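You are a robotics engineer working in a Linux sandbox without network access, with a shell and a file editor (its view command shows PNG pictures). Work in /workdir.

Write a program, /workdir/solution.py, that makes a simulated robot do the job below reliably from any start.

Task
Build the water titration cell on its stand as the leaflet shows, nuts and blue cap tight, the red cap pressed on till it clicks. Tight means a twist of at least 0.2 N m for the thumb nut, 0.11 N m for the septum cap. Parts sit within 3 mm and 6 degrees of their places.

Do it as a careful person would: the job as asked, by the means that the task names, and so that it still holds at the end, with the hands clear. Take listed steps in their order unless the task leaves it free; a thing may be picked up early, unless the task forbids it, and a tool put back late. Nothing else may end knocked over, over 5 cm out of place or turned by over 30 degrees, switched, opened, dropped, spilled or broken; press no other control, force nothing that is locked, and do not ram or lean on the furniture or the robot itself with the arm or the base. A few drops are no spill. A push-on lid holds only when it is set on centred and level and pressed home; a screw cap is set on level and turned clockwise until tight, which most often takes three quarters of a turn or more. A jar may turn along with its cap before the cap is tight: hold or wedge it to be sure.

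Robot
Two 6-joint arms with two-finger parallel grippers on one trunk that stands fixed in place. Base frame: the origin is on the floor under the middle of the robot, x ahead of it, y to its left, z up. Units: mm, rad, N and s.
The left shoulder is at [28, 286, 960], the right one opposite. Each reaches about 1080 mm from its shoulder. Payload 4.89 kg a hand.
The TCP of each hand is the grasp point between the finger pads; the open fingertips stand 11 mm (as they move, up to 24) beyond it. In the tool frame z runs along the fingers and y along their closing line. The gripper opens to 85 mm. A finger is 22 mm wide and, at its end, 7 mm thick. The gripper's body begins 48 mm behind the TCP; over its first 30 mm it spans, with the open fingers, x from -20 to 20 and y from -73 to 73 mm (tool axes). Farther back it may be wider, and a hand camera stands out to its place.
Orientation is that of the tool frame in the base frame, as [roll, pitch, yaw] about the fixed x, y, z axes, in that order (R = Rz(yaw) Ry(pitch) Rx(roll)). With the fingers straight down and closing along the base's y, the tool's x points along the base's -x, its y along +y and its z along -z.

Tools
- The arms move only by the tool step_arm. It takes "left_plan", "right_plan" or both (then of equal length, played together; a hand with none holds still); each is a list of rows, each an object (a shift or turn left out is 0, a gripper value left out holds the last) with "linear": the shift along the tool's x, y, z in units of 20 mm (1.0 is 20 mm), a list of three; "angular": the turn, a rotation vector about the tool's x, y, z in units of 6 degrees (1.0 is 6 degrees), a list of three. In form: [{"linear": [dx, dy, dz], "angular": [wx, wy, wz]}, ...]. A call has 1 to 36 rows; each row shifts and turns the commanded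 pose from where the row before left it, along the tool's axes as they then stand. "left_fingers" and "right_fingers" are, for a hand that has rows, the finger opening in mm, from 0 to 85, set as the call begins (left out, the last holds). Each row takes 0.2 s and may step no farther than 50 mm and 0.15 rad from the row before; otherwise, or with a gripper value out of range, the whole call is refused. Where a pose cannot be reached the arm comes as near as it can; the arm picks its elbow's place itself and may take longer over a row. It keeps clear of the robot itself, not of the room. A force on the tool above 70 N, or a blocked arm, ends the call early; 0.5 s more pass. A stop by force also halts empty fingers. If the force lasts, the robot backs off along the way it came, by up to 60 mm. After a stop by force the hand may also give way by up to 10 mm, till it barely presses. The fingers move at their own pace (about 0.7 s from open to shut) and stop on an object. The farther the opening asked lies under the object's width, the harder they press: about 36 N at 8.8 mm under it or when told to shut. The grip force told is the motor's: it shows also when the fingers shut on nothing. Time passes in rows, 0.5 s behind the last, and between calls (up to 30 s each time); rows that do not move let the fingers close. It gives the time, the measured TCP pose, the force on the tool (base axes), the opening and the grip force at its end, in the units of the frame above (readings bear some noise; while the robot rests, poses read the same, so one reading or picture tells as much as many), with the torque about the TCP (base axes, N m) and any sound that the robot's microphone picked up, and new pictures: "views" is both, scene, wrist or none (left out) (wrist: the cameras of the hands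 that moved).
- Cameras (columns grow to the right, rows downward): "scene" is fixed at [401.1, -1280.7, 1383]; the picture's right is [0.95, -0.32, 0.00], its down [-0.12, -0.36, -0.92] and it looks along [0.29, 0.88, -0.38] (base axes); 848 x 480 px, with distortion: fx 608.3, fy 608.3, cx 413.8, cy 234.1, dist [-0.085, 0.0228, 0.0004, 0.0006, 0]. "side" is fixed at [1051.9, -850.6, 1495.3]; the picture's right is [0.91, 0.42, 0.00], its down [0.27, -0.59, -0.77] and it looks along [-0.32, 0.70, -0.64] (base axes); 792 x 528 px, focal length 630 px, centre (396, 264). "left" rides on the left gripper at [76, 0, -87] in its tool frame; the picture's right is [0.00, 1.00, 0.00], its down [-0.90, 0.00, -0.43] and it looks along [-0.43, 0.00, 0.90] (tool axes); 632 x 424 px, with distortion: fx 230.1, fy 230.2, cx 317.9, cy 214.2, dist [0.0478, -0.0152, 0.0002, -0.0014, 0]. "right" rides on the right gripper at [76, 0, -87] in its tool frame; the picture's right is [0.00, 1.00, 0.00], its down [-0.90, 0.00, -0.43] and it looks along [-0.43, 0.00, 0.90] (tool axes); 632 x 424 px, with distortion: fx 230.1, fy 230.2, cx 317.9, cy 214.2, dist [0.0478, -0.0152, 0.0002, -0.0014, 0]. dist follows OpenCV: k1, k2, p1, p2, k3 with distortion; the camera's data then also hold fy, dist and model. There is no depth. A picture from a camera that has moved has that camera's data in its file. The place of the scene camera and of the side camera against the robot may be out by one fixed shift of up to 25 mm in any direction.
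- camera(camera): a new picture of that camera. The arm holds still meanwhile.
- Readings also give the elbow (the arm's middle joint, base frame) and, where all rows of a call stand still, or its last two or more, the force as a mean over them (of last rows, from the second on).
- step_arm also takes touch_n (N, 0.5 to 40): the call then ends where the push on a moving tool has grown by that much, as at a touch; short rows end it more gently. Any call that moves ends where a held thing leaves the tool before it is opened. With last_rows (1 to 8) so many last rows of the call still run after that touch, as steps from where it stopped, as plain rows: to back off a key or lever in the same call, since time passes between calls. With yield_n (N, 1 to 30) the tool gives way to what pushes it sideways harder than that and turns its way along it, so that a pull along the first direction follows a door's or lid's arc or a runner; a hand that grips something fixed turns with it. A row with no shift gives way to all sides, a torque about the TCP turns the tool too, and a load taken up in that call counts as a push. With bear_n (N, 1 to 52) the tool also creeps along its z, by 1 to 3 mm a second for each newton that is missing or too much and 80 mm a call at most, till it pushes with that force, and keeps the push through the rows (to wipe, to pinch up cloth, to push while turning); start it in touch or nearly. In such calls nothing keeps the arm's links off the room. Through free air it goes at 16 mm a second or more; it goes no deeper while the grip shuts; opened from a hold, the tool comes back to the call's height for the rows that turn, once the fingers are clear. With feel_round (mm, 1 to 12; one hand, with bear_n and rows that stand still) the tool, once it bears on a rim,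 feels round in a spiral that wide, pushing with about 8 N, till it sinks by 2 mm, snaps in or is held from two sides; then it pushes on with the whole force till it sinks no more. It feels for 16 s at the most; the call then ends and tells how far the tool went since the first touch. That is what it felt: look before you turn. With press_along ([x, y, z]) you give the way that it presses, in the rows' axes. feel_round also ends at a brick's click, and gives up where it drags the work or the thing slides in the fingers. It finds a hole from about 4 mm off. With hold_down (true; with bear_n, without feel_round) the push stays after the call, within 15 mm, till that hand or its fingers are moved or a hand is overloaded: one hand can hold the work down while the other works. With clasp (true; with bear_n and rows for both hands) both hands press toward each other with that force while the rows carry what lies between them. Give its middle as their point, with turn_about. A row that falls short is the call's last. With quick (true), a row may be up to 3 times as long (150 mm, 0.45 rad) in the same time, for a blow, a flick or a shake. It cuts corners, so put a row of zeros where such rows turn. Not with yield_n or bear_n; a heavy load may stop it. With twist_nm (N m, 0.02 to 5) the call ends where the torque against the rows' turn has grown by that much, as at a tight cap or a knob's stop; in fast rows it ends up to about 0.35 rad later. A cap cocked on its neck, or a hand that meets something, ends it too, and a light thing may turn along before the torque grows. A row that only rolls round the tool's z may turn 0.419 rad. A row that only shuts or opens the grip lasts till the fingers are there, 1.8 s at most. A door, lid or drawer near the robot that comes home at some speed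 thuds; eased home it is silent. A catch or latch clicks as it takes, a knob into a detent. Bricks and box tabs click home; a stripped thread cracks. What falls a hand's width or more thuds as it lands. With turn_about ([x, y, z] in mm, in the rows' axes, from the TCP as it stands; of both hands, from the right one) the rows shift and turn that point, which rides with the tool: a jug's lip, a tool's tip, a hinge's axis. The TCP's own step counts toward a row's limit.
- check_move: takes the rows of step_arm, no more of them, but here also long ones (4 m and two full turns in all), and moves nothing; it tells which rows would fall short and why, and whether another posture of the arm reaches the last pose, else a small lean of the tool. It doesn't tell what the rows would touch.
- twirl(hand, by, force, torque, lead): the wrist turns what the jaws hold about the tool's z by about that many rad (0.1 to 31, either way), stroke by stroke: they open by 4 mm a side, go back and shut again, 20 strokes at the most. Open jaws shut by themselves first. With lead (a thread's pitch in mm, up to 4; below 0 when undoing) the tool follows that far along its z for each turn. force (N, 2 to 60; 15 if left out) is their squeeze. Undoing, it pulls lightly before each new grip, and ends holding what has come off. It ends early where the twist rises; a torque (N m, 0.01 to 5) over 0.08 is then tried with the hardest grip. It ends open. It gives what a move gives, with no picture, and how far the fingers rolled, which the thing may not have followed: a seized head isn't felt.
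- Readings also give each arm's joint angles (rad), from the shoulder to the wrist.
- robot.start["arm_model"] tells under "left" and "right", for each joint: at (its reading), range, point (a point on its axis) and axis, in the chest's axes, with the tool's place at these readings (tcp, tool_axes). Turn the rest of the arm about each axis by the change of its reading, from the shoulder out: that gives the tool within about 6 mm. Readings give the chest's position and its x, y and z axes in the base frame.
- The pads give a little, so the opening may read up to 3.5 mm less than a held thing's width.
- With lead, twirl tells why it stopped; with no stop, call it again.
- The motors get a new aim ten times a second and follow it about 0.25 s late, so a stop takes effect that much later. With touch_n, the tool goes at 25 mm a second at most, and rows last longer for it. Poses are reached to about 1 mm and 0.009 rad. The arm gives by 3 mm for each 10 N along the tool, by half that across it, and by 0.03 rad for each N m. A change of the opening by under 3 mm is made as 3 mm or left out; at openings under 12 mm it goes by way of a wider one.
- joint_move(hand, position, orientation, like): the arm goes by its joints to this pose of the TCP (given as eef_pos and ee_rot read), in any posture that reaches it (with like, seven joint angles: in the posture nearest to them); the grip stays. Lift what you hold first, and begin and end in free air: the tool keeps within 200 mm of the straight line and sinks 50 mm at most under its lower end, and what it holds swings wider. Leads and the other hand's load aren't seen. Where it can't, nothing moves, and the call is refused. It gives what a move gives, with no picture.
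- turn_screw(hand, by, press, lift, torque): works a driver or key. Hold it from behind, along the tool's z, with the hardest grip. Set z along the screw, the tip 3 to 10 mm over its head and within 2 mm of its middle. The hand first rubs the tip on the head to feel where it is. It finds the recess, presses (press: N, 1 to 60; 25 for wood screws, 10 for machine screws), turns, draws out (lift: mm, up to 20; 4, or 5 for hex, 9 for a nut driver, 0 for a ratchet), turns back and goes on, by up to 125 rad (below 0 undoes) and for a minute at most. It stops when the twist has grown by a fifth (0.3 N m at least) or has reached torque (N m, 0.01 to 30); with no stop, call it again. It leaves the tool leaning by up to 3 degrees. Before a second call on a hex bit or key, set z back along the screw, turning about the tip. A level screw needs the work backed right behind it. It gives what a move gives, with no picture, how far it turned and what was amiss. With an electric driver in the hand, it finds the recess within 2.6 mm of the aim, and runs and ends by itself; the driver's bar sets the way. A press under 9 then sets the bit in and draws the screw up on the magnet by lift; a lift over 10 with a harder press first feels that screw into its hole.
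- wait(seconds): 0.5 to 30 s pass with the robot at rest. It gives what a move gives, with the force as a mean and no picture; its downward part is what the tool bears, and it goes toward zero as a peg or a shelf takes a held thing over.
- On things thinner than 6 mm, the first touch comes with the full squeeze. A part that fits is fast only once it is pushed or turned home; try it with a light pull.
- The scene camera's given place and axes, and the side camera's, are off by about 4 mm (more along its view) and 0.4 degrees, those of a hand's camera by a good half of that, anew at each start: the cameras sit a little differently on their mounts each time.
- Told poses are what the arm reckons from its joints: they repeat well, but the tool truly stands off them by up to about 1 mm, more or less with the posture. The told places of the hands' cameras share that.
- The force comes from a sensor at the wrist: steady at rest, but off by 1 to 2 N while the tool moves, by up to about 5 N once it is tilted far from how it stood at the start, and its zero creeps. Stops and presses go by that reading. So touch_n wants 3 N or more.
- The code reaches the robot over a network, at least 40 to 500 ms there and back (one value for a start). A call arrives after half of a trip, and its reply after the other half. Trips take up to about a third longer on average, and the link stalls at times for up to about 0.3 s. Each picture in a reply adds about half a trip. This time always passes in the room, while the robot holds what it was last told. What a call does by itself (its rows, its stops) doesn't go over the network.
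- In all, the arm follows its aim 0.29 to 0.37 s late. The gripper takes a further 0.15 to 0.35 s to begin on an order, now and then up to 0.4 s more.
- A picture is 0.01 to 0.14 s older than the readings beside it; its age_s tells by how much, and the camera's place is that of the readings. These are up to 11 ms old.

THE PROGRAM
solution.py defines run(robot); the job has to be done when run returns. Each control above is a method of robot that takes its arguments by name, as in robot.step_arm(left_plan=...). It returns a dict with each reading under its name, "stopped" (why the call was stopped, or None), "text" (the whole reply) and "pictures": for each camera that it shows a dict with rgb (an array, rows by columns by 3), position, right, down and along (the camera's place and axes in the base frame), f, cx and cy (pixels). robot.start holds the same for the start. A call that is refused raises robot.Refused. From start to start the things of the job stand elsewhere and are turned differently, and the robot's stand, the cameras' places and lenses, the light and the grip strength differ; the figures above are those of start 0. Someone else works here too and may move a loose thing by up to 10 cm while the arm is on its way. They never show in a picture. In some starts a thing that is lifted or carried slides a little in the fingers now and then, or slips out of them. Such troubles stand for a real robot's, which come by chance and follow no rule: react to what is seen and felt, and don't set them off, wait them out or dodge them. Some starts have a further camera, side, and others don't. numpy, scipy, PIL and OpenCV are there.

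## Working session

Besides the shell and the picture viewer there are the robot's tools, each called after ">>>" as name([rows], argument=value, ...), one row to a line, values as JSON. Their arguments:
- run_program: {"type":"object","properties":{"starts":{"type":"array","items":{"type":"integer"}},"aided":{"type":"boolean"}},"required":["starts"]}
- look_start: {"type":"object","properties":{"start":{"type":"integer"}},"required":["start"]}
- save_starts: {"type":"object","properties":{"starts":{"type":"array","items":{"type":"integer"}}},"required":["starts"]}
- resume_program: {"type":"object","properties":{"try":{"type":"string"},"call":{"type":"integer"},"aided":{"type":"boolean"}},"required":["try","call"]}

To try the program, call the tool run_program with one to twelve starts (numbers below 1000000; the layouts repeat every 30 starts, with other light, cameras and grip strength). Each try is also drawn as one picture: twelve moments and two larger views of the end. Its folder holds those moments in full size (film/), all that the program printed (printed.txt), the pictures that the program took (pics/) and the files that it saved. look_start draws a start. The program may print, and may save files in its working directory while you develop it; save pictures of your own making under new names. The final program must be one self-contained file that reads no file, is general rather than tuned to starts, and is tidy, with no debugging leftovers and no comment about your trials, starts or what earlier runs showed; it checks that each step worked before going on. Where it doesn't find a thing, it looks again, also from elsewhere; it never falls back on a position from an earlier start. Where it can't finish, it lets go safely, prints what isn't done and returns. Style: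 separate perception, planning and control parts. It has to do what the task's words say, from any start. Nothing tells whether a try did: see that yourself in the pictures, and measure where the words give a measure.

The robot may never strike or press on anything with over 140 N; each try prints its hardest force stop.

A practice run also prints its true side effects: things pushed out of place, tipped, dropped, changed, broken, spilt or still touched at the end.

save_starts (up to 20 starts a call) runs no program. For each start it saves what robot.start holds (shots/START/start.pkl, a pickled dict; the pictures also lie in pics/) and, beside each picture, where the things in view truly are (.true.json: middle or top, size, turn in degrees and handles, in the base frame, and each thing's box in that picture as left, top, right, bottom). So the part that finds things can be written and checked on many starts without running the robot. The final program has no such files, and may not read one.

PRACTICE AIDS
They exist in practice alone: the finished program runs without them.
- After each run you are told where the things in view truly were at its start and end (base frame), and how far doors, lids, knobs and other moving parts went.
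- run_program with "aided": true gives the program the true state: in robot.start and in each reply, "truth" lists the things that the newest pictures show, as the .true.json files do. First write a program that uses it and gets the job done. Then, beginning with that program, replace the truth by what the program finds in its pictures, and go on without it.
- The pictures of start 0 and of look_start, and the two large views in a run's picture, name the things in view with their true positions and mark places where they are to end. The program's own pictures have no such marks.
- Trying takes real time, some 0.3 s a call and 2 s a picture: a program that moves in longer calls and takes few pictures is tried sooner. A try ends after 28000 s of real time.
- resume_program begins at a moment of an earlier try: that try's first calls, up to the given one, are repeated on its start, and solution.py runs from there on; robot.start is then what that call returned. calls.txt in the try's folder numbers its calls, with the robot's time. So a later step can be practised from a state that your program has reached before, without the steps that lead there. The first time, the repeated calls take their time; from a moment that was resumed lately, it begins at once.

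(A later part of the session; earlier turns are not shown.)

```bash
cd /workdir/w && echo "== 155"; awk '/^PLAN septum/{f=1} /^PLAN blue/{f=0} f' ../runs/031_start155/log.txt | grep -v "rival\|shot" | head -44 | cut -c1-175; echo "== 156";  awk '/^PLAN nut/{f=1} /^TROUBLE the nut/{f=0; exit} f' ../runs/031_start156/log.txt | grep -v "stroke\|rival\|shot" | tail -42 | cut -c1-200
```

```text
== 155
PLAN septum right 2.4 tilt [0, 0] hold [ 0.    0.   31.57] 27
   #469 1144s r [ 818.1 -339.9  840.7] off [0.6 0.1 0.1] F [-0.1  0.3 -0.1] T [-0.01 -0.08  0.  ] w 26.6 0.0 {'fingers': 27.0}  
   seen septum [ 0.04  0.94 -0.  ] 0.65
   #471 1146s r [ 817.4 -339.5  841. ] off [ 0.1 -0.2  0.3] F [-0.7  0.  -0.3] T [ 0.03 -0.12 -0.01] w 26.6 0.0 {'touch_n': 6}  
   #472 1148s r [ 817.5 -339.6  800. ] off [ 0.2 -0.3  0.7] F [ 0.  -0.5  0. ] T [ 0.1  -0.04  0.  ] w 26.6 0.1 {'touch_n': 4}  
   #473 1150s r [ 817.6 -339.4  794.9] off [ 0.3 -0.1  0.1] F [0.2 0.1 0. ] T [0.01 0.   0.  ] w 26.6 0.0 {'touch_n': 3}  
   #474 1153s r [ 817.6 -339.4  795.1] off [ 0.3 -0.1  0.3] F [ 0.2 -0.2  0.1] T [0.09 0.   0.  ] w 15.8 36.1 {'fingers': 0.0}  
   #475 1155s r [ 817.3 -339.6  839.9] off [ 0.  -0.3  0.1] F [-0.4 -0.6 -0.2] T [ 0.12 -0.07 -0.02] w 15.8 36.6   
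   #476 1162s r [798.1  -9.4 929.6] off [-1.5  0.2 -0.5] F [-0.2 -0.1  0.2] T [ 0.03 -0.07 -0.01] w 15.8 36.8   
   mark [ 1.04 -0.52] 0.06 0.79
   in hand [array([ 0.2, -0. ,  0. ]), array([ 5.4,  0. , -8. ])] [array([0., 0., 0.]), array([ 0.,  3., -0.])] [0.38 0.58]
   TRUE septum [0.1 0.5 0.5] tilt 0
   #478 1164s r [794.3 -12.1 929.9] off [ 0.3 -0.1  0.3] F [0.1 0.1 0.5] T [ 0.03  0.   -0.02] w 15.8 36.6 {'touch_n': 6}  
   #479 1166s r [794.2 -11.8 916.2] off [ 0.2  0.2 -0.3] F [0.1 0.  0. ] T [ 0.02 -0.01 -0.01] w 15.8 37.0 {'touch_n': 4}  
   #480 1167s r [794.2 -11.8 917.4] off [0.6 0.3 0.3] F [ 0.   0.  -0.2] T [ 0.03 -0.03 -0.02] w 15.8 36.7 {'touch_n': 6}  
   #481 1168s r [793.3 -12.8 916.2] off [ 0.  -0.5 -0.3] F [-0.5  0.4 -0.5] T [-0.02 -0.1  -0.02] w 15.8 36.0 {'touch_n': 6}  
   #482 1171s r [793.5 -12.7 905.7] off [ 0.2 -0.4  2.6] F [-0.7 -0.4  1.4] T [ 0.06 -0.1  -0.01] w 15.8 36.4 {'touch_n': 4} stopped in row 6 (right hand): touch 
   #483 1172s r [793.4 -12.6 905.7] off [-0.1  0.1  2.9] F [-0.6 -0.5  1.4] T [ 0.08 -0.1   0.  ] w 15.8 36.6 {'touch_n': 4} stopped in row 2 (right hand): touch 
   LEFT septum -1.1 of 6
   AIM septum right yaw -165 vision [ 1.04 -0.52] final [ 0.6  -0.94]
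   #484 1175s r [793.4 -12.6 905.7] off [0. 0. 0.] F [-0.7 -0.3  0.6] T [ 0.06 -0.08 -0.01] w 22.7 0.1 {'fingers': 23.0}  
   #485 1177s r [793.4 -12.5 950. ] off [ 0.   0.1 -0.7] F [-0.9 -0.2  0.1] T [ 0.05 -0.11 -0.04] w 22.7 0.1   
   #486 1179s r [793.4 -12.5 949.9] off [ 0.   0.  -0.1] F [-0.7 -0.1  0.2] T [ 0.03 -0.11 -0.03] w 0.0 29.7 {'fingers': 0.0}  
   #487 1181s r [805.1  -8.8 950.5] off [-0.2  0.2  0.5] F [-0.9 -0.4  0.5] T [ 0.07 -0.14 -0.01] w 0.0 29.3 {'touch_n': 6}  
   #488 1186s r [805.3  -8.5 914. ] off [-0.   0.5 13. ] F [ 0.3 -0.5  1.3] T [0.11 0.01 0.  ] w 0.0 26.5 {'touch_n': 4} stopped in row 18 (right hand): touch 
   #489 1187s r [805.6  -8.6 914.1] off [ 0.3 -0.1 12.6] F [-0.3 -0.1  1.2] T [ 0.05 -0.05 -0.02] w 0.0 29.3 {'touch_n': 4} stopped in row 4 (right hand): touch 
   TOP septum 7.6
   #490 1190s r [805.3  -8.9 913.4] off [-0.6 -0.4  6.1] F [-2.  -1.1 12.8] T [ 0.05  0.11 -0.01] w 0.0 27.0   
   #491 1192s r [805.   -8.9 913.4] off [-0.7 -0.3  8.8] F [-2.5 -1.6 16.4] T [ 0.07  0.08 -0.02] w 0.0 27.1   
   #492 1194s r [805.1  -9.1 913.2] off [-0.3 -0.3  9.9] F [-4.5 -1.  19.5] T [ 0.09  0.15 -0.02] w 0.0 27.4   
   TOP pressed 6.7 [-3.58 -0.6  19.01] False
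   #493 1197s r [804.8  -9.1 913. ] off [-0.4 -0.3 18.5] F [-5.7 -3.2 33.2] T [ 0.01  0.23 -0.07] w 0.0 26.9   
   #494 1200s r [804.7  -8.9 913.2] off [ 0.3  0.4 27.4] F [-6.2 -2.3 46.4] T [ 0.    0.36 -0.04] w 0.0 27.2   
   #495 1202s r [804.7  -8.9 913.1] off [ 1.2  0.8 31.4] F [-6.9 -2.5 52.6] T [-0.02  0.3  -0.03] w 0.0 27.0   
   #496 1204s r [804.5  -8.9 913.1] off [ 2.2  1.2 33.4] F [-3.3 -1.6 56.3] T [-0.06  0.22 -0.07] w 0.0 27.1   
   TOP harder 6.6 [-2.36 -1.16 55.81] False
   #497 1206s r [804.4  -9.2 913.5] off [ 3.1  1.3 14.3] F [ 4.7  3.5 23.6] T [ 0.09 -0.07 -0.03] w 0.0 26.7   
   #498 1208s r [801.5 -11.1 929.1] off [ 0.2 -0.6 -0.1] F [-0.1 -0.5 -0.3] T [ 0.1  -0.05 -0.03] w 0.0 29.7   
TROUBLE the septum is not home
   #499 1210s r [801.5 -11.  929. ] off [ 0.   0.1 -0.1] F [ 0.1 -0.5 -0.4] T [ 0.1  -0.02 -0.03] w 0.0 29.3   
   #500 1213s r [801.5 -11.  929. ] off [ 0.   0.1 -0.1] F [ 0.1 -0.5 -0.4] T [ 0.08 -0.04 -0.03] w 4.0 0.0 {'fingers': 4.0}  
   #501 1215s r [801.1 -11.  974.3] off [-0.4  0.1  0.2] F [ 0.5 -0.4 -0. ] T [ 0.12  0.06 -0.03] w 4.0 0.1   
PLAN septum right 2.4 tilt [0, 0] hold [ 0.    0.   31.57] 27
   #502 1217s r [800.9  -9.8 950.9] off [ 0.4  0.4 -0.3] F [-0.7  0.   0.2] T [ 0.02 -0.07 -0.02] w 26.6 0.1 {'fingers': 27.0}  
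== 156
   in hand [array([-1.1,  0. ,  0. ]), array([-0.2, -0.1, -2. ])] [array([0., 0., 0.]), array([0., 6., 0.])] [0.52 0.64]
   TRUE nut [ 1.8  0.  -3.7] tilt 0
   #132 349s l [799.8 141.1 925.6] off [ 0.  -0.1 -0.2] F [0.  0.2 0.2] T [-0.02  0.02  0.04] w 23.9 31.9 {'touch_n': 6}  
   #133 351s l [799.8 141.  905.8] off [ 0.  -0.2 -0. ] F [0.4 0.4 0.7] T [-0.05  0.07  0.03] w 23.9 32.0 {'touch_n': 4}  
   #134 352s l [799.8 141.2 905.8] off [ 0.5 -0.6  0.2] F [ 0.3 -0.1  0.6] T [0.01 0.07 0.04] w 23.9 31.9 {'touch_n': 6}  
   #135 353s l [798.8 141.5 905.9] off [ 0.  -0.7  0.5] F [ 0.4 -0.2  0.1] T [0.04 0.09 0.03] w 23.9 31.5 {'touch_n': 6}  
   #136 355s l [798.7 140.8 897.7] off [-0.1 -1.4 15.6] F [-0.4 -0.3  1.5] T [-0.01  0.05  0.02] w 23.9 31.6 {'touch_n': 4} stopped in row 5 (left hand): touch 
   #137 357s l [798.7 140.9 897.7] off [ 0.   0.1 15.1] F [-1.6 -2.3  1.1] T [-0.03  0.03  0.03] w 23.9 32.0 {'touch_n': 4} stopped in row 3 (left hand): touch 
   LEFT nut 11.1 of 15
   #138 362s l [798.5 140.8 897.5] off [-0.2 -0.1 -0.2] F [-2.  -2.4  8.2] T [0.   0.11 0.02] w 23.9 31.4 {'feel_round': 3, 'bear_n': 8, 'press_along': [0.0, -0.01, 1.0]} stopped in row 2 (left hand):
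   LEFT after feeling 10.9
   AIM nut left yaw -150 vision [-0.84 -0.46] final [-1.45 -1.01]
   #139 364s l [798.1 140.6 927.1] off [-0.4 -0.2  0.5] F [-0.1  0.1  0.2] T [-0.04  0.01  0.03] w 23.9 31.7   
   mark [-0.85 -0.29] -0.06 0.89
   mark [-1.48 -0.92] -0.06 0.36
   in hand [array([-0.4, -0. , -0. ]), array([ 1.5, -0.1, -3.9])] [array([0., 0., 0.]), array([0., 6., 0.])] [0.46 0.6 ]
   TRUE nut [ 2.8 -0.5 -4. ] tilt 0
   #141 366s l [799.5 141.1 926.6] off [ 0.3  0.4 -0.5] F [-0.2 -0.3  0. ] T [ 0.03 -0.01  0.01] w 23.9 31.9 {'touch_n': 6}  
   #142 368s l [799.4 141.  906.2] off [0.2 0.3 0.1] F [0.3 0.2 0.1] T [-0.02  0.06  0.02] w 23.9 31.8 {'touch_n': 4}  
   #143 370s l [799.  141.2 905.1] off [ 0.3  0.2 -0.4] F [ 0.2 -0.2  0.3] T [0.04 0.04 0.03] w 23.9 31.9 {'touch_n': 6}  
   #144 371s l [798.8 141.3 905.9] off [ 0.1  0.2 -0.1] F [0.2 0.  0. ] T [0.   0.04 0.03] w 23.9 31.7 {'touch_n': 6}  
   #145 373s l [798.5 140.9 898.2] off [-0.2 -0.2 15.5] F [0.  0.  0.7] T [0.01 0.07 0.02] w 23.9 31.6 {'touch_n': 4} stopped in row 5 (left hand): touch 
   #146 375s l [798.5 140.9 898.2] off [ 0.   0.  15.6] F [0.4 0.4 1.6] T [-0.03  0.11  0.02] w 23.9 31.6 {'touch_n': 4} stopped in row 4 (left hand): touch 
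   LEFT nut 11.6 of 15
   #147 380s l [798.4 141.1 898. ] off [-0.1  0.2 -0.2] F [-1.5  0.3  8.1] T [0.03 0.02 0.04] w 23.9 31.9 {'feel_round': 4, 'bear_n': 8, 'press_along': [-0.0, -0.01, 1.0]} stopped in row 2 (left hand)
   LEFT after feeling 11.4
   AIM nut left yaw -150 vision [-1.48 -0.92] final [-1.94 -1.25]
   #148 382s l [798.3 140.8 926.7] off [-0.1 -0.3  0.1] F [ 0.2  0.4 -0. ] T [-0.06  0.04  0.  ] w 23.9 31.7   
   mark [-1.05 -0.48] -0.07 0.9
   mark [-1.45 -0.74] -0.07 0.41
   in hand [array([-0.2, -0. ,  0. ]), array([ 1.6, -0.1, -3.9])] [array([0., 0., 0.]), array([ 0.,  6., -0.])] [0.49 0.6 ]
   TRUE nut [ 3.3 -0.5 -3.8] tilt 0
   #150 384s l [799.5 141.1 926.3] off [-0.2  0.  -0.4] F [ 0.  -0.1 -0.1] T [0.02 0.01 0.01] w 23.9 31.7 {'touch_n': 6}  
   #151 386s l [799.7 141.2 906.5] off [0.  0.1 0.5] F [-0.1 -0.1  0. ] T [0.04 0.   0.02] w 23.9 32.0 {'touch_n': 4}  
   #152 387s l [798.9 141.6 905.3] off [-0.3  0.1  0.2] F [-0.1 -0.2  0.1] T [0.06 0.   0.02] w 23.9 31.5 {'touch_n': 6}  
   #153 389s l [799.  141.2 899.6] off [-0.2 -0.3 17.2] F [-0.2  0.   0.6] T [-0.02  0.05  0.02] w 23.9 31.9 {'touch_n': 4} stopped in row 5 (left hand): touch 
   #154 391s l [799.  141.2 899.6] off [ 0.  0. 17.] F [-0.4 -0.4  0.8] T [ 0.   -0.01  0.02] w 23.9 31.7 {'touch_n': 4} stopped in row 3 (left hand): touch 
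   LEFT nut 13.0 of 15
   #155 396s l [798.7 141.1 899.4] off [-0.3 -0.1 -0.2] F [-1.4 -1.6  7.9] T [ 0.03 -0.11  0.03] w 23.9 31.7 {'feel_round': 5, 'bear_n': 8, 'press_along': [0.0, -0.0, 1.0]} stopped in row 2 (left hand
   LEFT after feeling 12.8
   AIM nut left yaw -149 vision [-1.45 -0.74] final [-1.62 -1.2 ]
   #156 398s l [798.1 140.8 926.9] off [-0.6 -0.3  0.3] F [-0.2 -0.2  0.2] T [0.02 0.01 0.01] w 23.9 31.8   
```

```bash
cd /workdir/w && ls && wc -l src/*.py && cat build.sh && cat exp11.py && cat dev.py
```

```text
a.png
aim.py
b.png
bak
build.sh
cam.py
dev.py
ed.py
exp1.py
exp10.py
exp11.py
exp12.py
exp13.py
exp14.py
exp2.py
exp3.py
exp4.py
exp5.py
exp6.py
exp7.py
exp8.py
exp9.py
kin_test.py
lib0.py
lib7.py
mounts.pkl
off.py
rz.py
scene0.png
scene1.png
scene2.png
scene3.png
scene4.png
show.py
side.py
sol_031.py
src
stand_rough.pkl
sum.sh
t1.py
t10.py
t11.py
t12.py
t13.py
t14.py
t15.py
t16.py
t17.py
t18.py
t19.py
t2.py
t20.py
t21.py
t22.py
t23.py
t24.py
t25.py
t26.py
t27.py
t28.py
t3.py
t30.py
t31.py
t32.py
t33.py
t34.py
t35.py
t36.py
t37.py
t38.py
t39.py
t4.py
t40.py
t41.py
t42.py
t43.py
t43b.py
t44.py
t45.py
t5.py
t6.py
t7.py
t8.py
t9.py
truth.py
    88 src/00_head.py
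   126 src/10_shape.py
   130 src/15_things.py
   372 src/20_view.py
   371 src/25_find.py
   218 src/30_kin.py
   256 src/35_grasp.py
   138 src/40_arm.py
   139 src/50_job.py
   353 src/55_build.py
  2191 total
#!/bin/bash
# usage: build.sh experiment.py [run tag] -> solution.py with dev hooks (and the state of a checkpoint)
cd /workdir; cat w/src/*.py w/dev.py w/lib7.py "w/$1" > solution.py
if [ -n "$2" ]; then L=$(grep -F "'tag': '$3'" runs/$2/state.txt | tail -1); echo "STATE = $L" >> solution.py; echo "$L" | cut -c1-50; fi
python3 -m py_compile solution.py
_run = run
def run(robot): _run(Counted(robot))


import pickle, time, base64, zlib
np.set_printoptions(precision=2, suppress=True, linewidth=200, legacy='1.25' if np.__version__ >= '2' else False)
LOG = open('log.txt', 'w')
SHOT = [0]
CALLS = [0]
STATE = None
T0 = time.process_time()
def log(*a): print(*a, file=LOG, flush=True)
class Counted:
    def __init__(self, robot):
        self._r = robot; self.start = robot.start; self.Refused = robot.Refused
        if STATE is not None:
            self.start = dict(robot.start); self.start['pictures'] = {h: robot.camera(camera=h)['pictures'][h] for h in HANDS}
    def __getattr__(self, name):
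        def call(**kw):
            r = getattr(self._r, name)(**kw); CALLS[0] += 1
            if 'truth' in r: Counted.truth = r['truth']
            return r
        return call
def trace(arm, options):
    r = arm.reply; extra = [l for l in r['text'].split('\n') if l and not l.startswith(('left', 'right', 'chest', 'time_s', 'stopped', 'pictures'))]
    opt = {k.split('_')[-1] if 'fingers' in k else k: np.round(v, 2).tolist() for k, v in options.items()}
    log(f"   #{CALLS[0]} {r['time_s']:.0f}s {arm.hand[0]}", arm.pose[:3, 3].round(1), 'off', (arm.pose[:3, 3] - arm.aim[:3, 3]).round(1), 'F', arm.force.round(1), 'T', arm.torque, 'w', arm.opening, r[arm.hand + '_grip_force'], opt or '', (r['stopped'] or '').split(';')[0].replace('the force on the tool changed by as much as was asked', 'touch')[:160], extra or '')
def keep(arm, picture):
    SHOT[0] += 1
    p = dict(picture); p['png'] = cv2.imencode('.png', p.pop('rgb'))[1]
    with open('views.pkl', 'ab') as f: pickle.dump(dict(n=SHOT[0], hand=arm.hand, picture=p, tool=arm.pose, opening=arm.opening, mount=arm.camera.mount.copy(), neutral=arm.camera.neutral, time=arm.reply['time_s'], things=[(t.kind, t.pose, t.fitted, t.in_hand) for t in JOB[0].scene.things()]), f)
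    log('   shot', SHOT[0])
JOB = [None]
def checkpoint(job, tag):
    sc = job.scene
    st = dict(tag=tag, call=CALLS[0], things=[{k: v for k, v in t.__dict__.items() if k != 'shape'} for t in (sc.stand, sc.leaflet, sc.holder, *sc.parts)], busy=job.busy,
              arms={h: (a.aim, a.camera.mount, a.camera.neutral, a.pads is not None) for h, a in job.arms.items()})
    def plain(x):
        if isinstance(x, np.ndarray): return {'nd': x.tolist()}
        if isinstance(x, dict): return {k: plain(v) for k, v in x.items()}
        if isinstance(x, (list, tuple)): return [plain(v) for v in x]
        return x.item() if isinstance(x, np.generic) else x
    with open('state.txt', 'a') as f: f.write(repr(plain(st)) + '\n')
    log('== checkpoint', tag, 'call', CALLS[0], f'cpu {time.process_time() - T0:.0f}')
def restore(job):
    JOB[0] = job
    if STATE is None: return False
    def rich(x):
        if isinstance(x, dict): return np.array(x['nd']) if 'nd' in x else {k: rich(v) for k, v in x.items()}
        return [rich(v) for v in x] if isinstance(x, list) else x
    st = rich(STATE); sc = job.scene; CALLS[0] = st['call']; job.busy = st['busy']
    for t, d in zip((sc.stand, sc.leaflet, sc.holder, *sc.parts), st['things']): t.__dict__.update(d)
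    for h, (aim, mount, neutral, pads) in st['arms'].items():
        a = job.arms[h]; a.aim, a.camera.mount, a.camera.neutral = aim, mount, neutral
        if pads: a.pads = (pad_shape(85), np.eye(4), [], np.zeros(6))
    return True

TRUE_NAMES = {'cell': 'titration cell', 'stirrer': 'cell stirrer', 'seal ring': 'seal ring', 'cover': 'cell cover', 'septum': 'septum', 'bush': 'electrode bush', 'stopper': 'bored stopper', 'indicator': 'indicator electrode', 'drain': 'drain tube', 'generator': 'generator electrode', 'drying tube': 'drying tube', 'nut': 'thumb nut', 'blue cap': 'septum cap', 'red cap': 'drying tube cap'}
def log_truth(shape, T, axes=np.eye(3)):
    kind = next(k for k, s in SHAPES.items() if s is shape); m = apply(T, shape.middle)
    ts = [t for t in getattr(Counted, 'truth', []) if t.get('name') == TRUE_NAMES[kind]]
    if ts:
        t = min(ts, key=lambda t: np.linalg.norm(np.array(t['centre']) - m))
        log('   TRUE', kind, ((np.array(t['centre']) - m) @ axes).round(1), 'tilt', t.get('tilt'))
```

```bash
cd /workdir/w && cat src/00_head.py src/10_shape.py src/15_things.py
```

```text
"""Builds the water titration cell on its stand, in the order of the leaflet.

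The file has five parts: the shapes of the things, perception, planning, control, and the job itself.
Units are mm, rad, N and s; poses are 4 x 4 matrices in the base frame unless said otherwise.
"""
import collections
import copy
import functools
import itertools
import re

import cv2
import numpy as np
from scipy.ndimage import maximum_filter
from scipy.spatial import ConvexHull
from scipy.spatial.distance import cdist
from scipy.spatial.transform import Rotation

HANDS = ('left', 'right')
BENCH = 740.0
UP = np.array([0.0, 0.0, 1.0])
DEG = np.pi / 180


def turn(axis, angle):
    return Rotation.from_rotvec(np.asarray(axis, float) * angle).as_matrix()


def rot_x(a):
    c, s = np.cos(a), np.sin(a)
    return np.array([[1, 0, 0], [0, c, -s], [0, s, c]])


def rot_y(a):
    c, s = np.cos(a), np.sin(a)
    return np.array([[c, 0, s], [0, 1, 0], [-s, 0, c]])


def rot_z(a):
    c, s = np.cos(a), np.sin(a)
    return np.array([[c, -s, 0], [s, c, 0], [0, 0, 1]])


def pose(place=(0, 0, 0), axes=None):
    T = np.eye(4)
    T[:3, 3] = place
    if axes is not None:
        T[:3, :3] = axes
    return T


def inverse(T):
    return pose(-T[:3, :3].T @ T[:3, 3], T[:3, :3].T)


def apply(T, points):
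    return np.asarray(points, float) @ T[:3, :3].T + T[:3, 3]


def shifted(T, by):
    return pose(T[:3, 3] + by, T[:3, :3])


def turned(T, axes, about):
    """T after the rotation `axes` about the point `about`."""
    return pose(about + axes @ (T[:3, 3] - about), axes @ T[:3, :3])


def unit(v):
    return v / np.maximum(np.linalg.norm(v, axis=-1, keepdims=True), 1e-9)


def heading(T):
    return np.arctan2(T[1, 0], T[0, 0])


def angle_between(a, b):
    return float(np.arccos(np.clip(unit(a) @ unit(b), -1, 1)))


def apart(A, B):
    """Level distance between two poses."""
    return float(np.linalg.norm(A[:2, 3] - B[:2, 3]))


def circle(n):
    a = np.arange(n) * 2 * np.pi / n
    return np.stack([np.cos(a), np.sin(a), 0 * a], 1)


# ======================================================================================================
# Shapes
# ======================================================================================================

class Tube:
    """A cylinder along z, with a bore if `inner` is given. Clear tubes hide nothing."""

    def __init__(self, outer, low, high, inner=0.0, at=(0, 0), colour=None, clear=False, edges='tbijs'):
        self.outer, self.low, self.high, self.inner = outer, low, high, inner
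        self.at = np.array([at[0], at[1], 0.0])
        self.colour, self.clear, self.kinds = colour, clear, edges

    def edges(self, eye, spacing):
        """Points and tangents of the top and bottom rims (t, b), those of the bore (i, j) and the sides (s)."""
        for kind, radius, z in zip('tbij', (self.outer, self.outer, self.inner, self.inner), (self.high, self.low) * 2):
            if kind in self.kinds and radius:
                ring = circle(int(np.clip(2 * np.pi * radius / spacing, 6, 72)))
                yield self.at + ring * radius + UP * z, np.cross(UP, ring)
        to_eye = (eye - self.at)[:2]
        if 's' in self.kinds and np.linalg.norm(to_eye) > 1.05 * self.outer:
            length = self.high - self.low
            n = int(np.clip(length / spacing + 0.5, 1, 24))
            z = self.low + (np.arange(n) + 0.5) * length / n
            for sign in (-1, 1):
                a = np.arctan2(to_eye[1], to_eye[0]) + sign * np.arccos(self.outer / np.linalg.norm(to_eye))
                yield self.at + self.outer * np.array([np.cos(a), np.sin(a), 0]) + np.outer(z, UP), np.tile(UP, (n, 1))

    def hides(self, points, eye):
        p, d = points - self.at, eye - points
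        with np.errstate(divide='ignore', invalid='ignore'):
            a, b = (self.low + 0.1 - p[:, 2]) / d[:, 2], (self.high - 0.1 - p[:, 2]) / d[:, 2]
            first, last = np.maximum(np.minimum(a, b), 0), np.minimum(np.maximum(a, b), 1)
            nearest = np.clip(-(p[:, :2] * d[:, :2]).sum(1) / ((d[:, :2] ** 2).sum(1) + 1e-9), first, last)
            r_first, r_last, r_nearest = (np.linalg.norm(p[:, :2] + t[:, None] * d[:, :2], axis=1)
                                          for t in (first, last, nearest))
            bore = self.inner + 0.1 if self.inner else -1
            return (first < last) & (r_nearest < self.outer - 0.1) & (np.maximum(r_first, r_last) > bore)

    def surface(self, spacing, margin=0.0):
        """Points on the wall and both ends, `margin` away from the rims."""
        heights = np.linspace(self.low + margin, self.high - margin, int((self.high - self.low) / spacing) + 2)
        radii = np.linspace(self.inner + margin, self.outer - margin, int((self.outer - self.inner) / spacing) + 2)
        rings = [(self.outer, z) for z in heights] + [(r, z) for r in radii for z in (self.low, self.high)]
        return np.vstack([self.at + circle(int(2 * np.pi * r / spacing) + 4) * r + UP * z for r, z in rings])


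class Slab:
    """A convex outline (anticlockwise) drawn out along z."""

    def __init__(self, outline, low, high, colour=None, edges='t'):
        self.corners = np.column_stack([outline, np.zeros(len(outline))])
        self.sides = np.roll(self.corners, -1, 0) - self.corners
        self.normals = unit(np.cross(self.sides, UP))
        self.low, self.high, self.colour, self.clear, self.kinds = low, high, colour, False, edges

    @classmethod
    def box(cls, x0, x1, y0, y1, low, high, **options):
        return cls([(x0, y0), (x1, y0), (x1, y1), (x0, y1)], low, high, **options)

    def rim(self, spacing):
        lengths = np.linalg.norm(self.sides, axis=1)
        ends = np.cumsum(lengths)
        along = np.arange(spacing / 2, ends[-1], spacing)
        side = np.searchsorted(ends, along)
        tangents = unit(self.sides)[side]
        return self.corners[side] + tangents * (along - (ends - lengths)[side])[:, None], tangents

    def edges(self, eye, spacing):
        points, tangents = self.rim(2 * spacing)
        for kind, z in (('t', self.high), ('b', self.low)):
            if kind in self.kinds:
                yield points + UP * z, tangents

    def hides(self, points, eye):
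        normals = np.vstack([self.normals, UP, -UP])
        limits = np.r_[(self.normals * self.corners).sum(1), self.high, -self.low] - 0.1
        room, rate = limits - points @ normals.T, (eye - points) @ normals.T + 1e-9
        first = np.where(rate < 0, room / rate, 0).max(1)
        last = np.where(rate > 0, room / rate, 1).min(1)
        return np.maximum(first, 0) < np.minimum(last, 1)

    def surface(self, spacing, margin=0.0):
        rim = self.rim(spacing)[0]
        wall = [rim + UP * z for z in np.linspace(self.low + margin, self.high - margin,
                                                  int((self.high - self.low) / spacing) + 2)]
        lo, hi = self.corners.min(0), self.corners.max(0)
        grid = np.array(list(itertools.product(np.arange(lo[0], hi[0], spacing), np.arange(lo[1], hi[1], spacing),
                                               [self.high])))
        inside = (grid @ self.normals.T < (self.normals * self.corners).sum(1) - margin).all(1)
        return np.vstack(wall + [grid[inside], self.corners + UP * self.high])


class Shape:
    """Tubes and slabs in one frame, whose origin is the middle of the underside."""

    def __init__(self, *pieces, spacing=3.0):
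        self.pieces = pieces
        self.cloud = np.vstack([piece.surface(spacing) for piece in pieces])
        self.height = self.cloud[:, 2].max()
        self.radius = np.linalg.norm(self.cloud[:, :2], axis=1).max()
        self.small = bool(self.radius < 20)
        self.middle = UP * self.height / 2
        self.extent = np.linalg.norm(self.cloud - self.middle, axis=1).max()
        painted = [piece for piece in pieces if piece.colour]
        self.colour = painted[0].colour if painted else None
        self.paint = np.vstack([piece.surface(spacing, 1.2) for piece in painted or pieces])

    def hides(self, points, eye):
        hidden = np.zeros(len(points), bool)
        for piece in self.pieces:
            if not piece.clear:
                hidden |= piece.hides(points, eye)
        return hidden

    def edges(self, eye, spacing):
        points, tangents = map(np.vstack, zip(*(e for piece in self.pieces for e in piece.edges(eye, spacing))))
        seen = ~self.hides(points, eye)
        return points[seen], tangents[seen]

    def outline(self, level):
        """The edges on one level, as seen from straight above."""
        points, tangents = self.edges(UP * 1e5, 0.5)
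        on_it = (np.abs(points[:, 2] - level) < 0.6) & (tangents[:, 2] == 0)
        return points[on_it], tangents[on_it]


def rounded_outline(*discs):
    points = np.vstack([circle(48)[:, :2] * radius + (x, y) for x, y, radius in discs])
    return points[ConvexHull(points).vertices]


# The stand's frame has x from the left post to the right one and y to the back; the cover's is the same.
POSTS = [(-72.0, 30.0), (72.0, 30.0)]
PORTS = {'generator': (-20.5, 20.5), 'bush': (20.5, 20.5), 'septum': (-20.5, -20.5), 'stopper': (20.5, -20.5)}
COLLARS = [('generator', 15, 11), ('bush', 11.8, 8), ('septum', 9.2, 5.5), ('stopper', 10.2, 6.4)]
HOLES = [(-66, 24, 11.2), (-46, -24, 8.3), (-21, 24, 6.8), (0, -24, 6.8), (23, 24, 4.6), (46, -24, 5.6), (69, 24, 3.4)]

SHAPES = {
    'stand': Shape(Slab.box(-95, 95, -70, 70, 0, 25), Slab.box(-112.5, 112.5, -57, 57, 0, 3, edges=''),
                   *[Tube(5.5, 3, 8, at=(x, y), edges='') for x in (-104, 104) for y in (-46.5, 46.5)],
                   Tube(36, 25, 38, 30),
                   *[Tube(7, 25, 110, at=at, edges='ts') for at in POSTS],
                   *[Tube(4, 110, 134, at=at, edges='s') for at in POSTS],
                   *[Tube(3, 134, 135, at=at, edges='t') for at in POSTS], spacing=4),
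    'stud': Shape(Tube(4, 0, 24, edges='s'), Tube(3, 24, 25, edges='t')),
    'leaflet': Shape(Slab.box(-210, 210, 0, 297, -2, 0), spacing=8),
    'holder': Shape(Slab.box(-92, 92, -48, 48, 0, 30),
                    *[Tube(r, 29.9, 30, at=(x, y), edges='t', clear=True) for x, y, r in HOLES], spacing=4),
    'cell': Shape(Tube(27.5, 0, 28, 24.5, clear=True, edges='i'), Tube(24.5, 0, 4.5, clear=True, edges='t'),
                  Tube(34, 28, 33, 28, clear=True, edges=''), Tube(41, 33, 42, 34, clear=True, edges=''),
                  Tube(46.5, 42, 81, 43.5, clear=True, edges='ib'), Tube(54, 73, 77, 46.5, clear=True, edges='tj'), spacing=4),
    'seal ring': Shape(Tube(55, 0, 8, 48, colour='orange')),
    'stirrer': Shape(Tube(4.5, 1.5, 23.5, colour='white', edges='s'), Tube(3, 0, 25, edges='tb')),
    'cover': Shape(Slab(rounded_outline((0, 0, 56), *[(x, y, 14.5) for x, y in POSTS]), 0, 10, colour='white'),
                   *[Tube(outer, 10, 24, bore + 0.8, at=PORTS[port], edges='t') for port, outer, bore in COLLARS],
                   *[Tube(bore, 23.1, 23.2, at=PORTS[port], edges='t', clear=True) for port, _, bore in COLLARS],
                   *[Tube(4.6, 9.9, 10, at=at, edges='t', clear=True) for at in POSTS], spacing=4),
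    'nut': Shape(Tube(9, 0, 3, 4.2, edges='bjs'), Tube(12.5, 3, 15, 4.2, colour='metal', edges='tbis')),
    'septum': Shape(Tube(5, 0, 6), Tube(8.5, 6, 14, colour='pink')),
    'blue cap': Shape(Tube(14, 0, 19.5, 9, colour='blue', edges='tbjs'), Tube(9.2, 17, 19.5, 4, edges='i')),
    'stopper': Shape(Tube(6.1, 0, 12, 3, colour='purple', edges='bjs'), Tube(9.5, 12, 22, 3, colour='purple', edges='tbis')),
    'bush': Shape(Tube(7.6, 0, 14, 4.5, colour='black', edges='bjs'), Tube(11, 14, 24, 4.5, colour='black', edges='tbis')),
    'drain': Shape(Tube(2.5, 0, 70), Tube(6, 70, 88, colour='yellow')),
    'indicator': Shape(Tube(4, 0, 70), Tube(7, 70, 96, colour='green'), Tube(3.5, 96, 101)),
    'generator': Shape(Tube(10.5, 0, 62, clear=True), Tube(14, 62, 86, 7.5, colour='blue')),
    'drying tube': Shape(Tube(7, 0, 16), Tube(11, 16, 62), Tube(11, 22, 55.5, 10.9, colour='tan', edges='tb', clear=True),
                         Tube(8.5, 62, 70)),
    'red cap': Shape(Tube(11.5, 0, 8, 8.7, colour='red', edges='bjs'), Tube(11.5, 8, 13, colour='red', edges='ts')),
}


# Where a part is gripped: its width there, the stretch along its axis, how far to either side of the axis
# the fingertips have to stay above that stretch once the part is in place, the gripped spot seen from above,
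# and how far the middle of the fingertips may be from that spot.
Grip = collections.namedtuple('Grip', 'width low high ledge at aside', defaults=(11, (0, 0), 16))
GRIPS = {
    'cell': Grip(11.5, 62, 81, 11, (0, 48.3)), 'seal ring': Grip(7.5, 3, 8, 11, (0, 51.3)), 'stirrer': Grip(9, 0, 25),
    'cover': Grip(30, 11.5, 24, 20, PORTS['generator'], 2), 'nut': Grip(25.5, 2.5, 15, 20), 'septum': Grip(17, 7.2, 14, 4),
    'blue cap': Grip(28, 10, 19.5, 20), 'stopper': Grip(19, 13.3, 22, 4), 'bush': Grip(22, 15.3, 24, 5),
    'drain': Grip(12, 72, 88, 8), 'indicator': Grip(14, 73, 96, 8), 'generator': Grip(28, 66, 86, 8),
    'drying tube': Grip(22, 38, 62, 0), 'red cap': Grip(23, 2, 13, 0),
}
SPARE_GRIPS = {'drying tube': Grip(22, 16, 34), 'generator': Grip(21, 25, 48), 'indicator': Grip(8, 35, 57)}
RODS = ('drain', 'indicator')
CANNOT_STAND = ('stirrer', *RODS)
HARDEST_PUSH = 58

# The leaflet's steps: the part, what it goes on, its place in the stand's frame, how far it slides in on the way there
# and how far short of it the hand may be stopped; the push that then sends it home; the twist that makes it tight,
# with its thread's pitch; and how far above its place it has to be let go.
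Step = collections.namedtuple('Step', 'kind host place entry short push twist pitch drop', defaults=(0,) * 4)
STEPS = [
    Step('cell', 'stand', pose((0, 0, 25)), 13, 4),
    Step('seal ring', 'cell', pose((0, 0, 102)), 4, 3, drop=2),
    Step('stirrer', 'cell', pose((-12.5, 0, 34), rot_y(np.pi / 2)), 0, 8, drop=32),
    Step('cover', 'stand', pose((0, 0, 110)), 25, 3),
    *[Step('nut', 'stud', pose((*post, 120)), 15, 10.5, twist=0.33, pitch=1.25) for post in POSTS],
    Step('septum', 'cover', pose((*PORTS['septum'], 128)), 6, 3.5, push=20),
    Step('blue cap', 'septum', pose((*PORTS['septum'], 126.3)), 16, 10.5, twist=0.22, pitch=2.7),
    Step('stopper', 'cover', pose((*PORTS['stopper'], 122)), 12, 9.5, push=50),
    Step('bush', 'cover', pose((*PORTS['bush'], 120)), 14, 11.5, push=50),
    Step('drain', 'stopper', pose((*PORTS['stopper'], 74)), 70, 15, push=25),
    Step('indicator', 'bush', pose((*PORTS['bush'], 76)), 68, 15, push=25),
    Step('generator', 'cover', pose((*PORTS['generator'], 74.3)), 60, 15, push=25),
    Step('drying tube', 'generator', pose((*PORTS['generator'], 142)), 18, 14, push=25),
    Step('red cap', 'drying tube', pose((*PORTS['generator'], 204)), 8, 5.5, push=50),
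]


def finger_tip(opening):
    """How far the fingertips stand beyond the TCP."""
    return float(np.interp(opening, [0, 12, 25, 40, 60, 72, 85], [24.2, 24.6, 24.0, 22.7, 19.2, 15.8, 10.9]))


def pad_shape(opening, thickness=7.2):
    """Both finger pads, in the tool frame after a quarter turn about its x."""
    tip = finger_tip(opening)
    outline = rounded_outline((6, tip - 5, 5), (-6, tip - 5, 5), (10.5, tip - 37, 0.5), (-10.5, tip - 37, 0.5))
    return Shape(*[Slab(outline, low, low + thickness, edges='tb') for low in (opening / 2, -opening / 2 - thickness)])


def lowest_tip(axes, opening=0):
    """The point between the fingertips that touches a level face, in the tool frame."""
    lean = np.clip(-axes[2, 0], -0.9, 0.9)
    return np.array([6 * np.clip(lean / 0.05, -1, 1) + 5 * lean, 0, finger_tip(opening) - 5 + 5 * np.sqrt(1 - lean ** 2)])


@functools.lru_cache(64)
def hand_boxes(opening):
    """The hand as boxes in the tool frame: their poses and half sizes. The two pads come first."""
    y, z = opening / 2, finger_tip(opening)
    crank = np.interp(opening, [10, 40, 85], [60, 63, 66]), np.interp(opening, [10, 40, 85], [-65, -72, -87])
    links = [((y + 3.75, z - 33.75), (y + 3.75, z - 3.75), 3.75, 11), ((y + 10.5, z - 42), (y + 10.5, z - 9.5), 3.5, 8),
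             ((y + 8, z - 45), (y + 26, z - 51), 6, 13.5), ((y + 7.7, z - 44.5), (13, -78), 6.5, 20),
             ((y + 26, z - 51), crank, 6, 13.5)]
    boxes = []
    for a, b, thick, wide in links:
        for side in (1, -1):
            a3, b3 = np.array([0, side * a[0], a[1]]), np.array([0, side * b[0], b[1]])
            along = b3 - a3
            boxes.append((pose((a3 + b3) / 2, rot_x(np.arctan2(-along[1], along[2]))),
                          (wide, thick, np.linalg.norm(along) / 2 + thick)))
    for x, z, half in ((0, -56, (20, 28, 8)), (0, -83, (20, 56, 20)), (0, -150, (38, 38, 50)), (-44, -102, (12, 18, 20)),
                       (85, -101, (18, 22, 17)), (53, -118, (17, 10, 13))):
        boxes.append((pose((x, 0, z)), half))
    return np.array([T for T, _ in boxes]), np.array([half for _, half in boxes], float)


CUBE = np.array(list(itertools.product((-1, 1), repeat=3)))


@functools.lru_cache(64)
def hand_corners(opening):
    return np.array([apply(T, CUBE * half) for T, half in zip(*hand_boxes(opening))])
```

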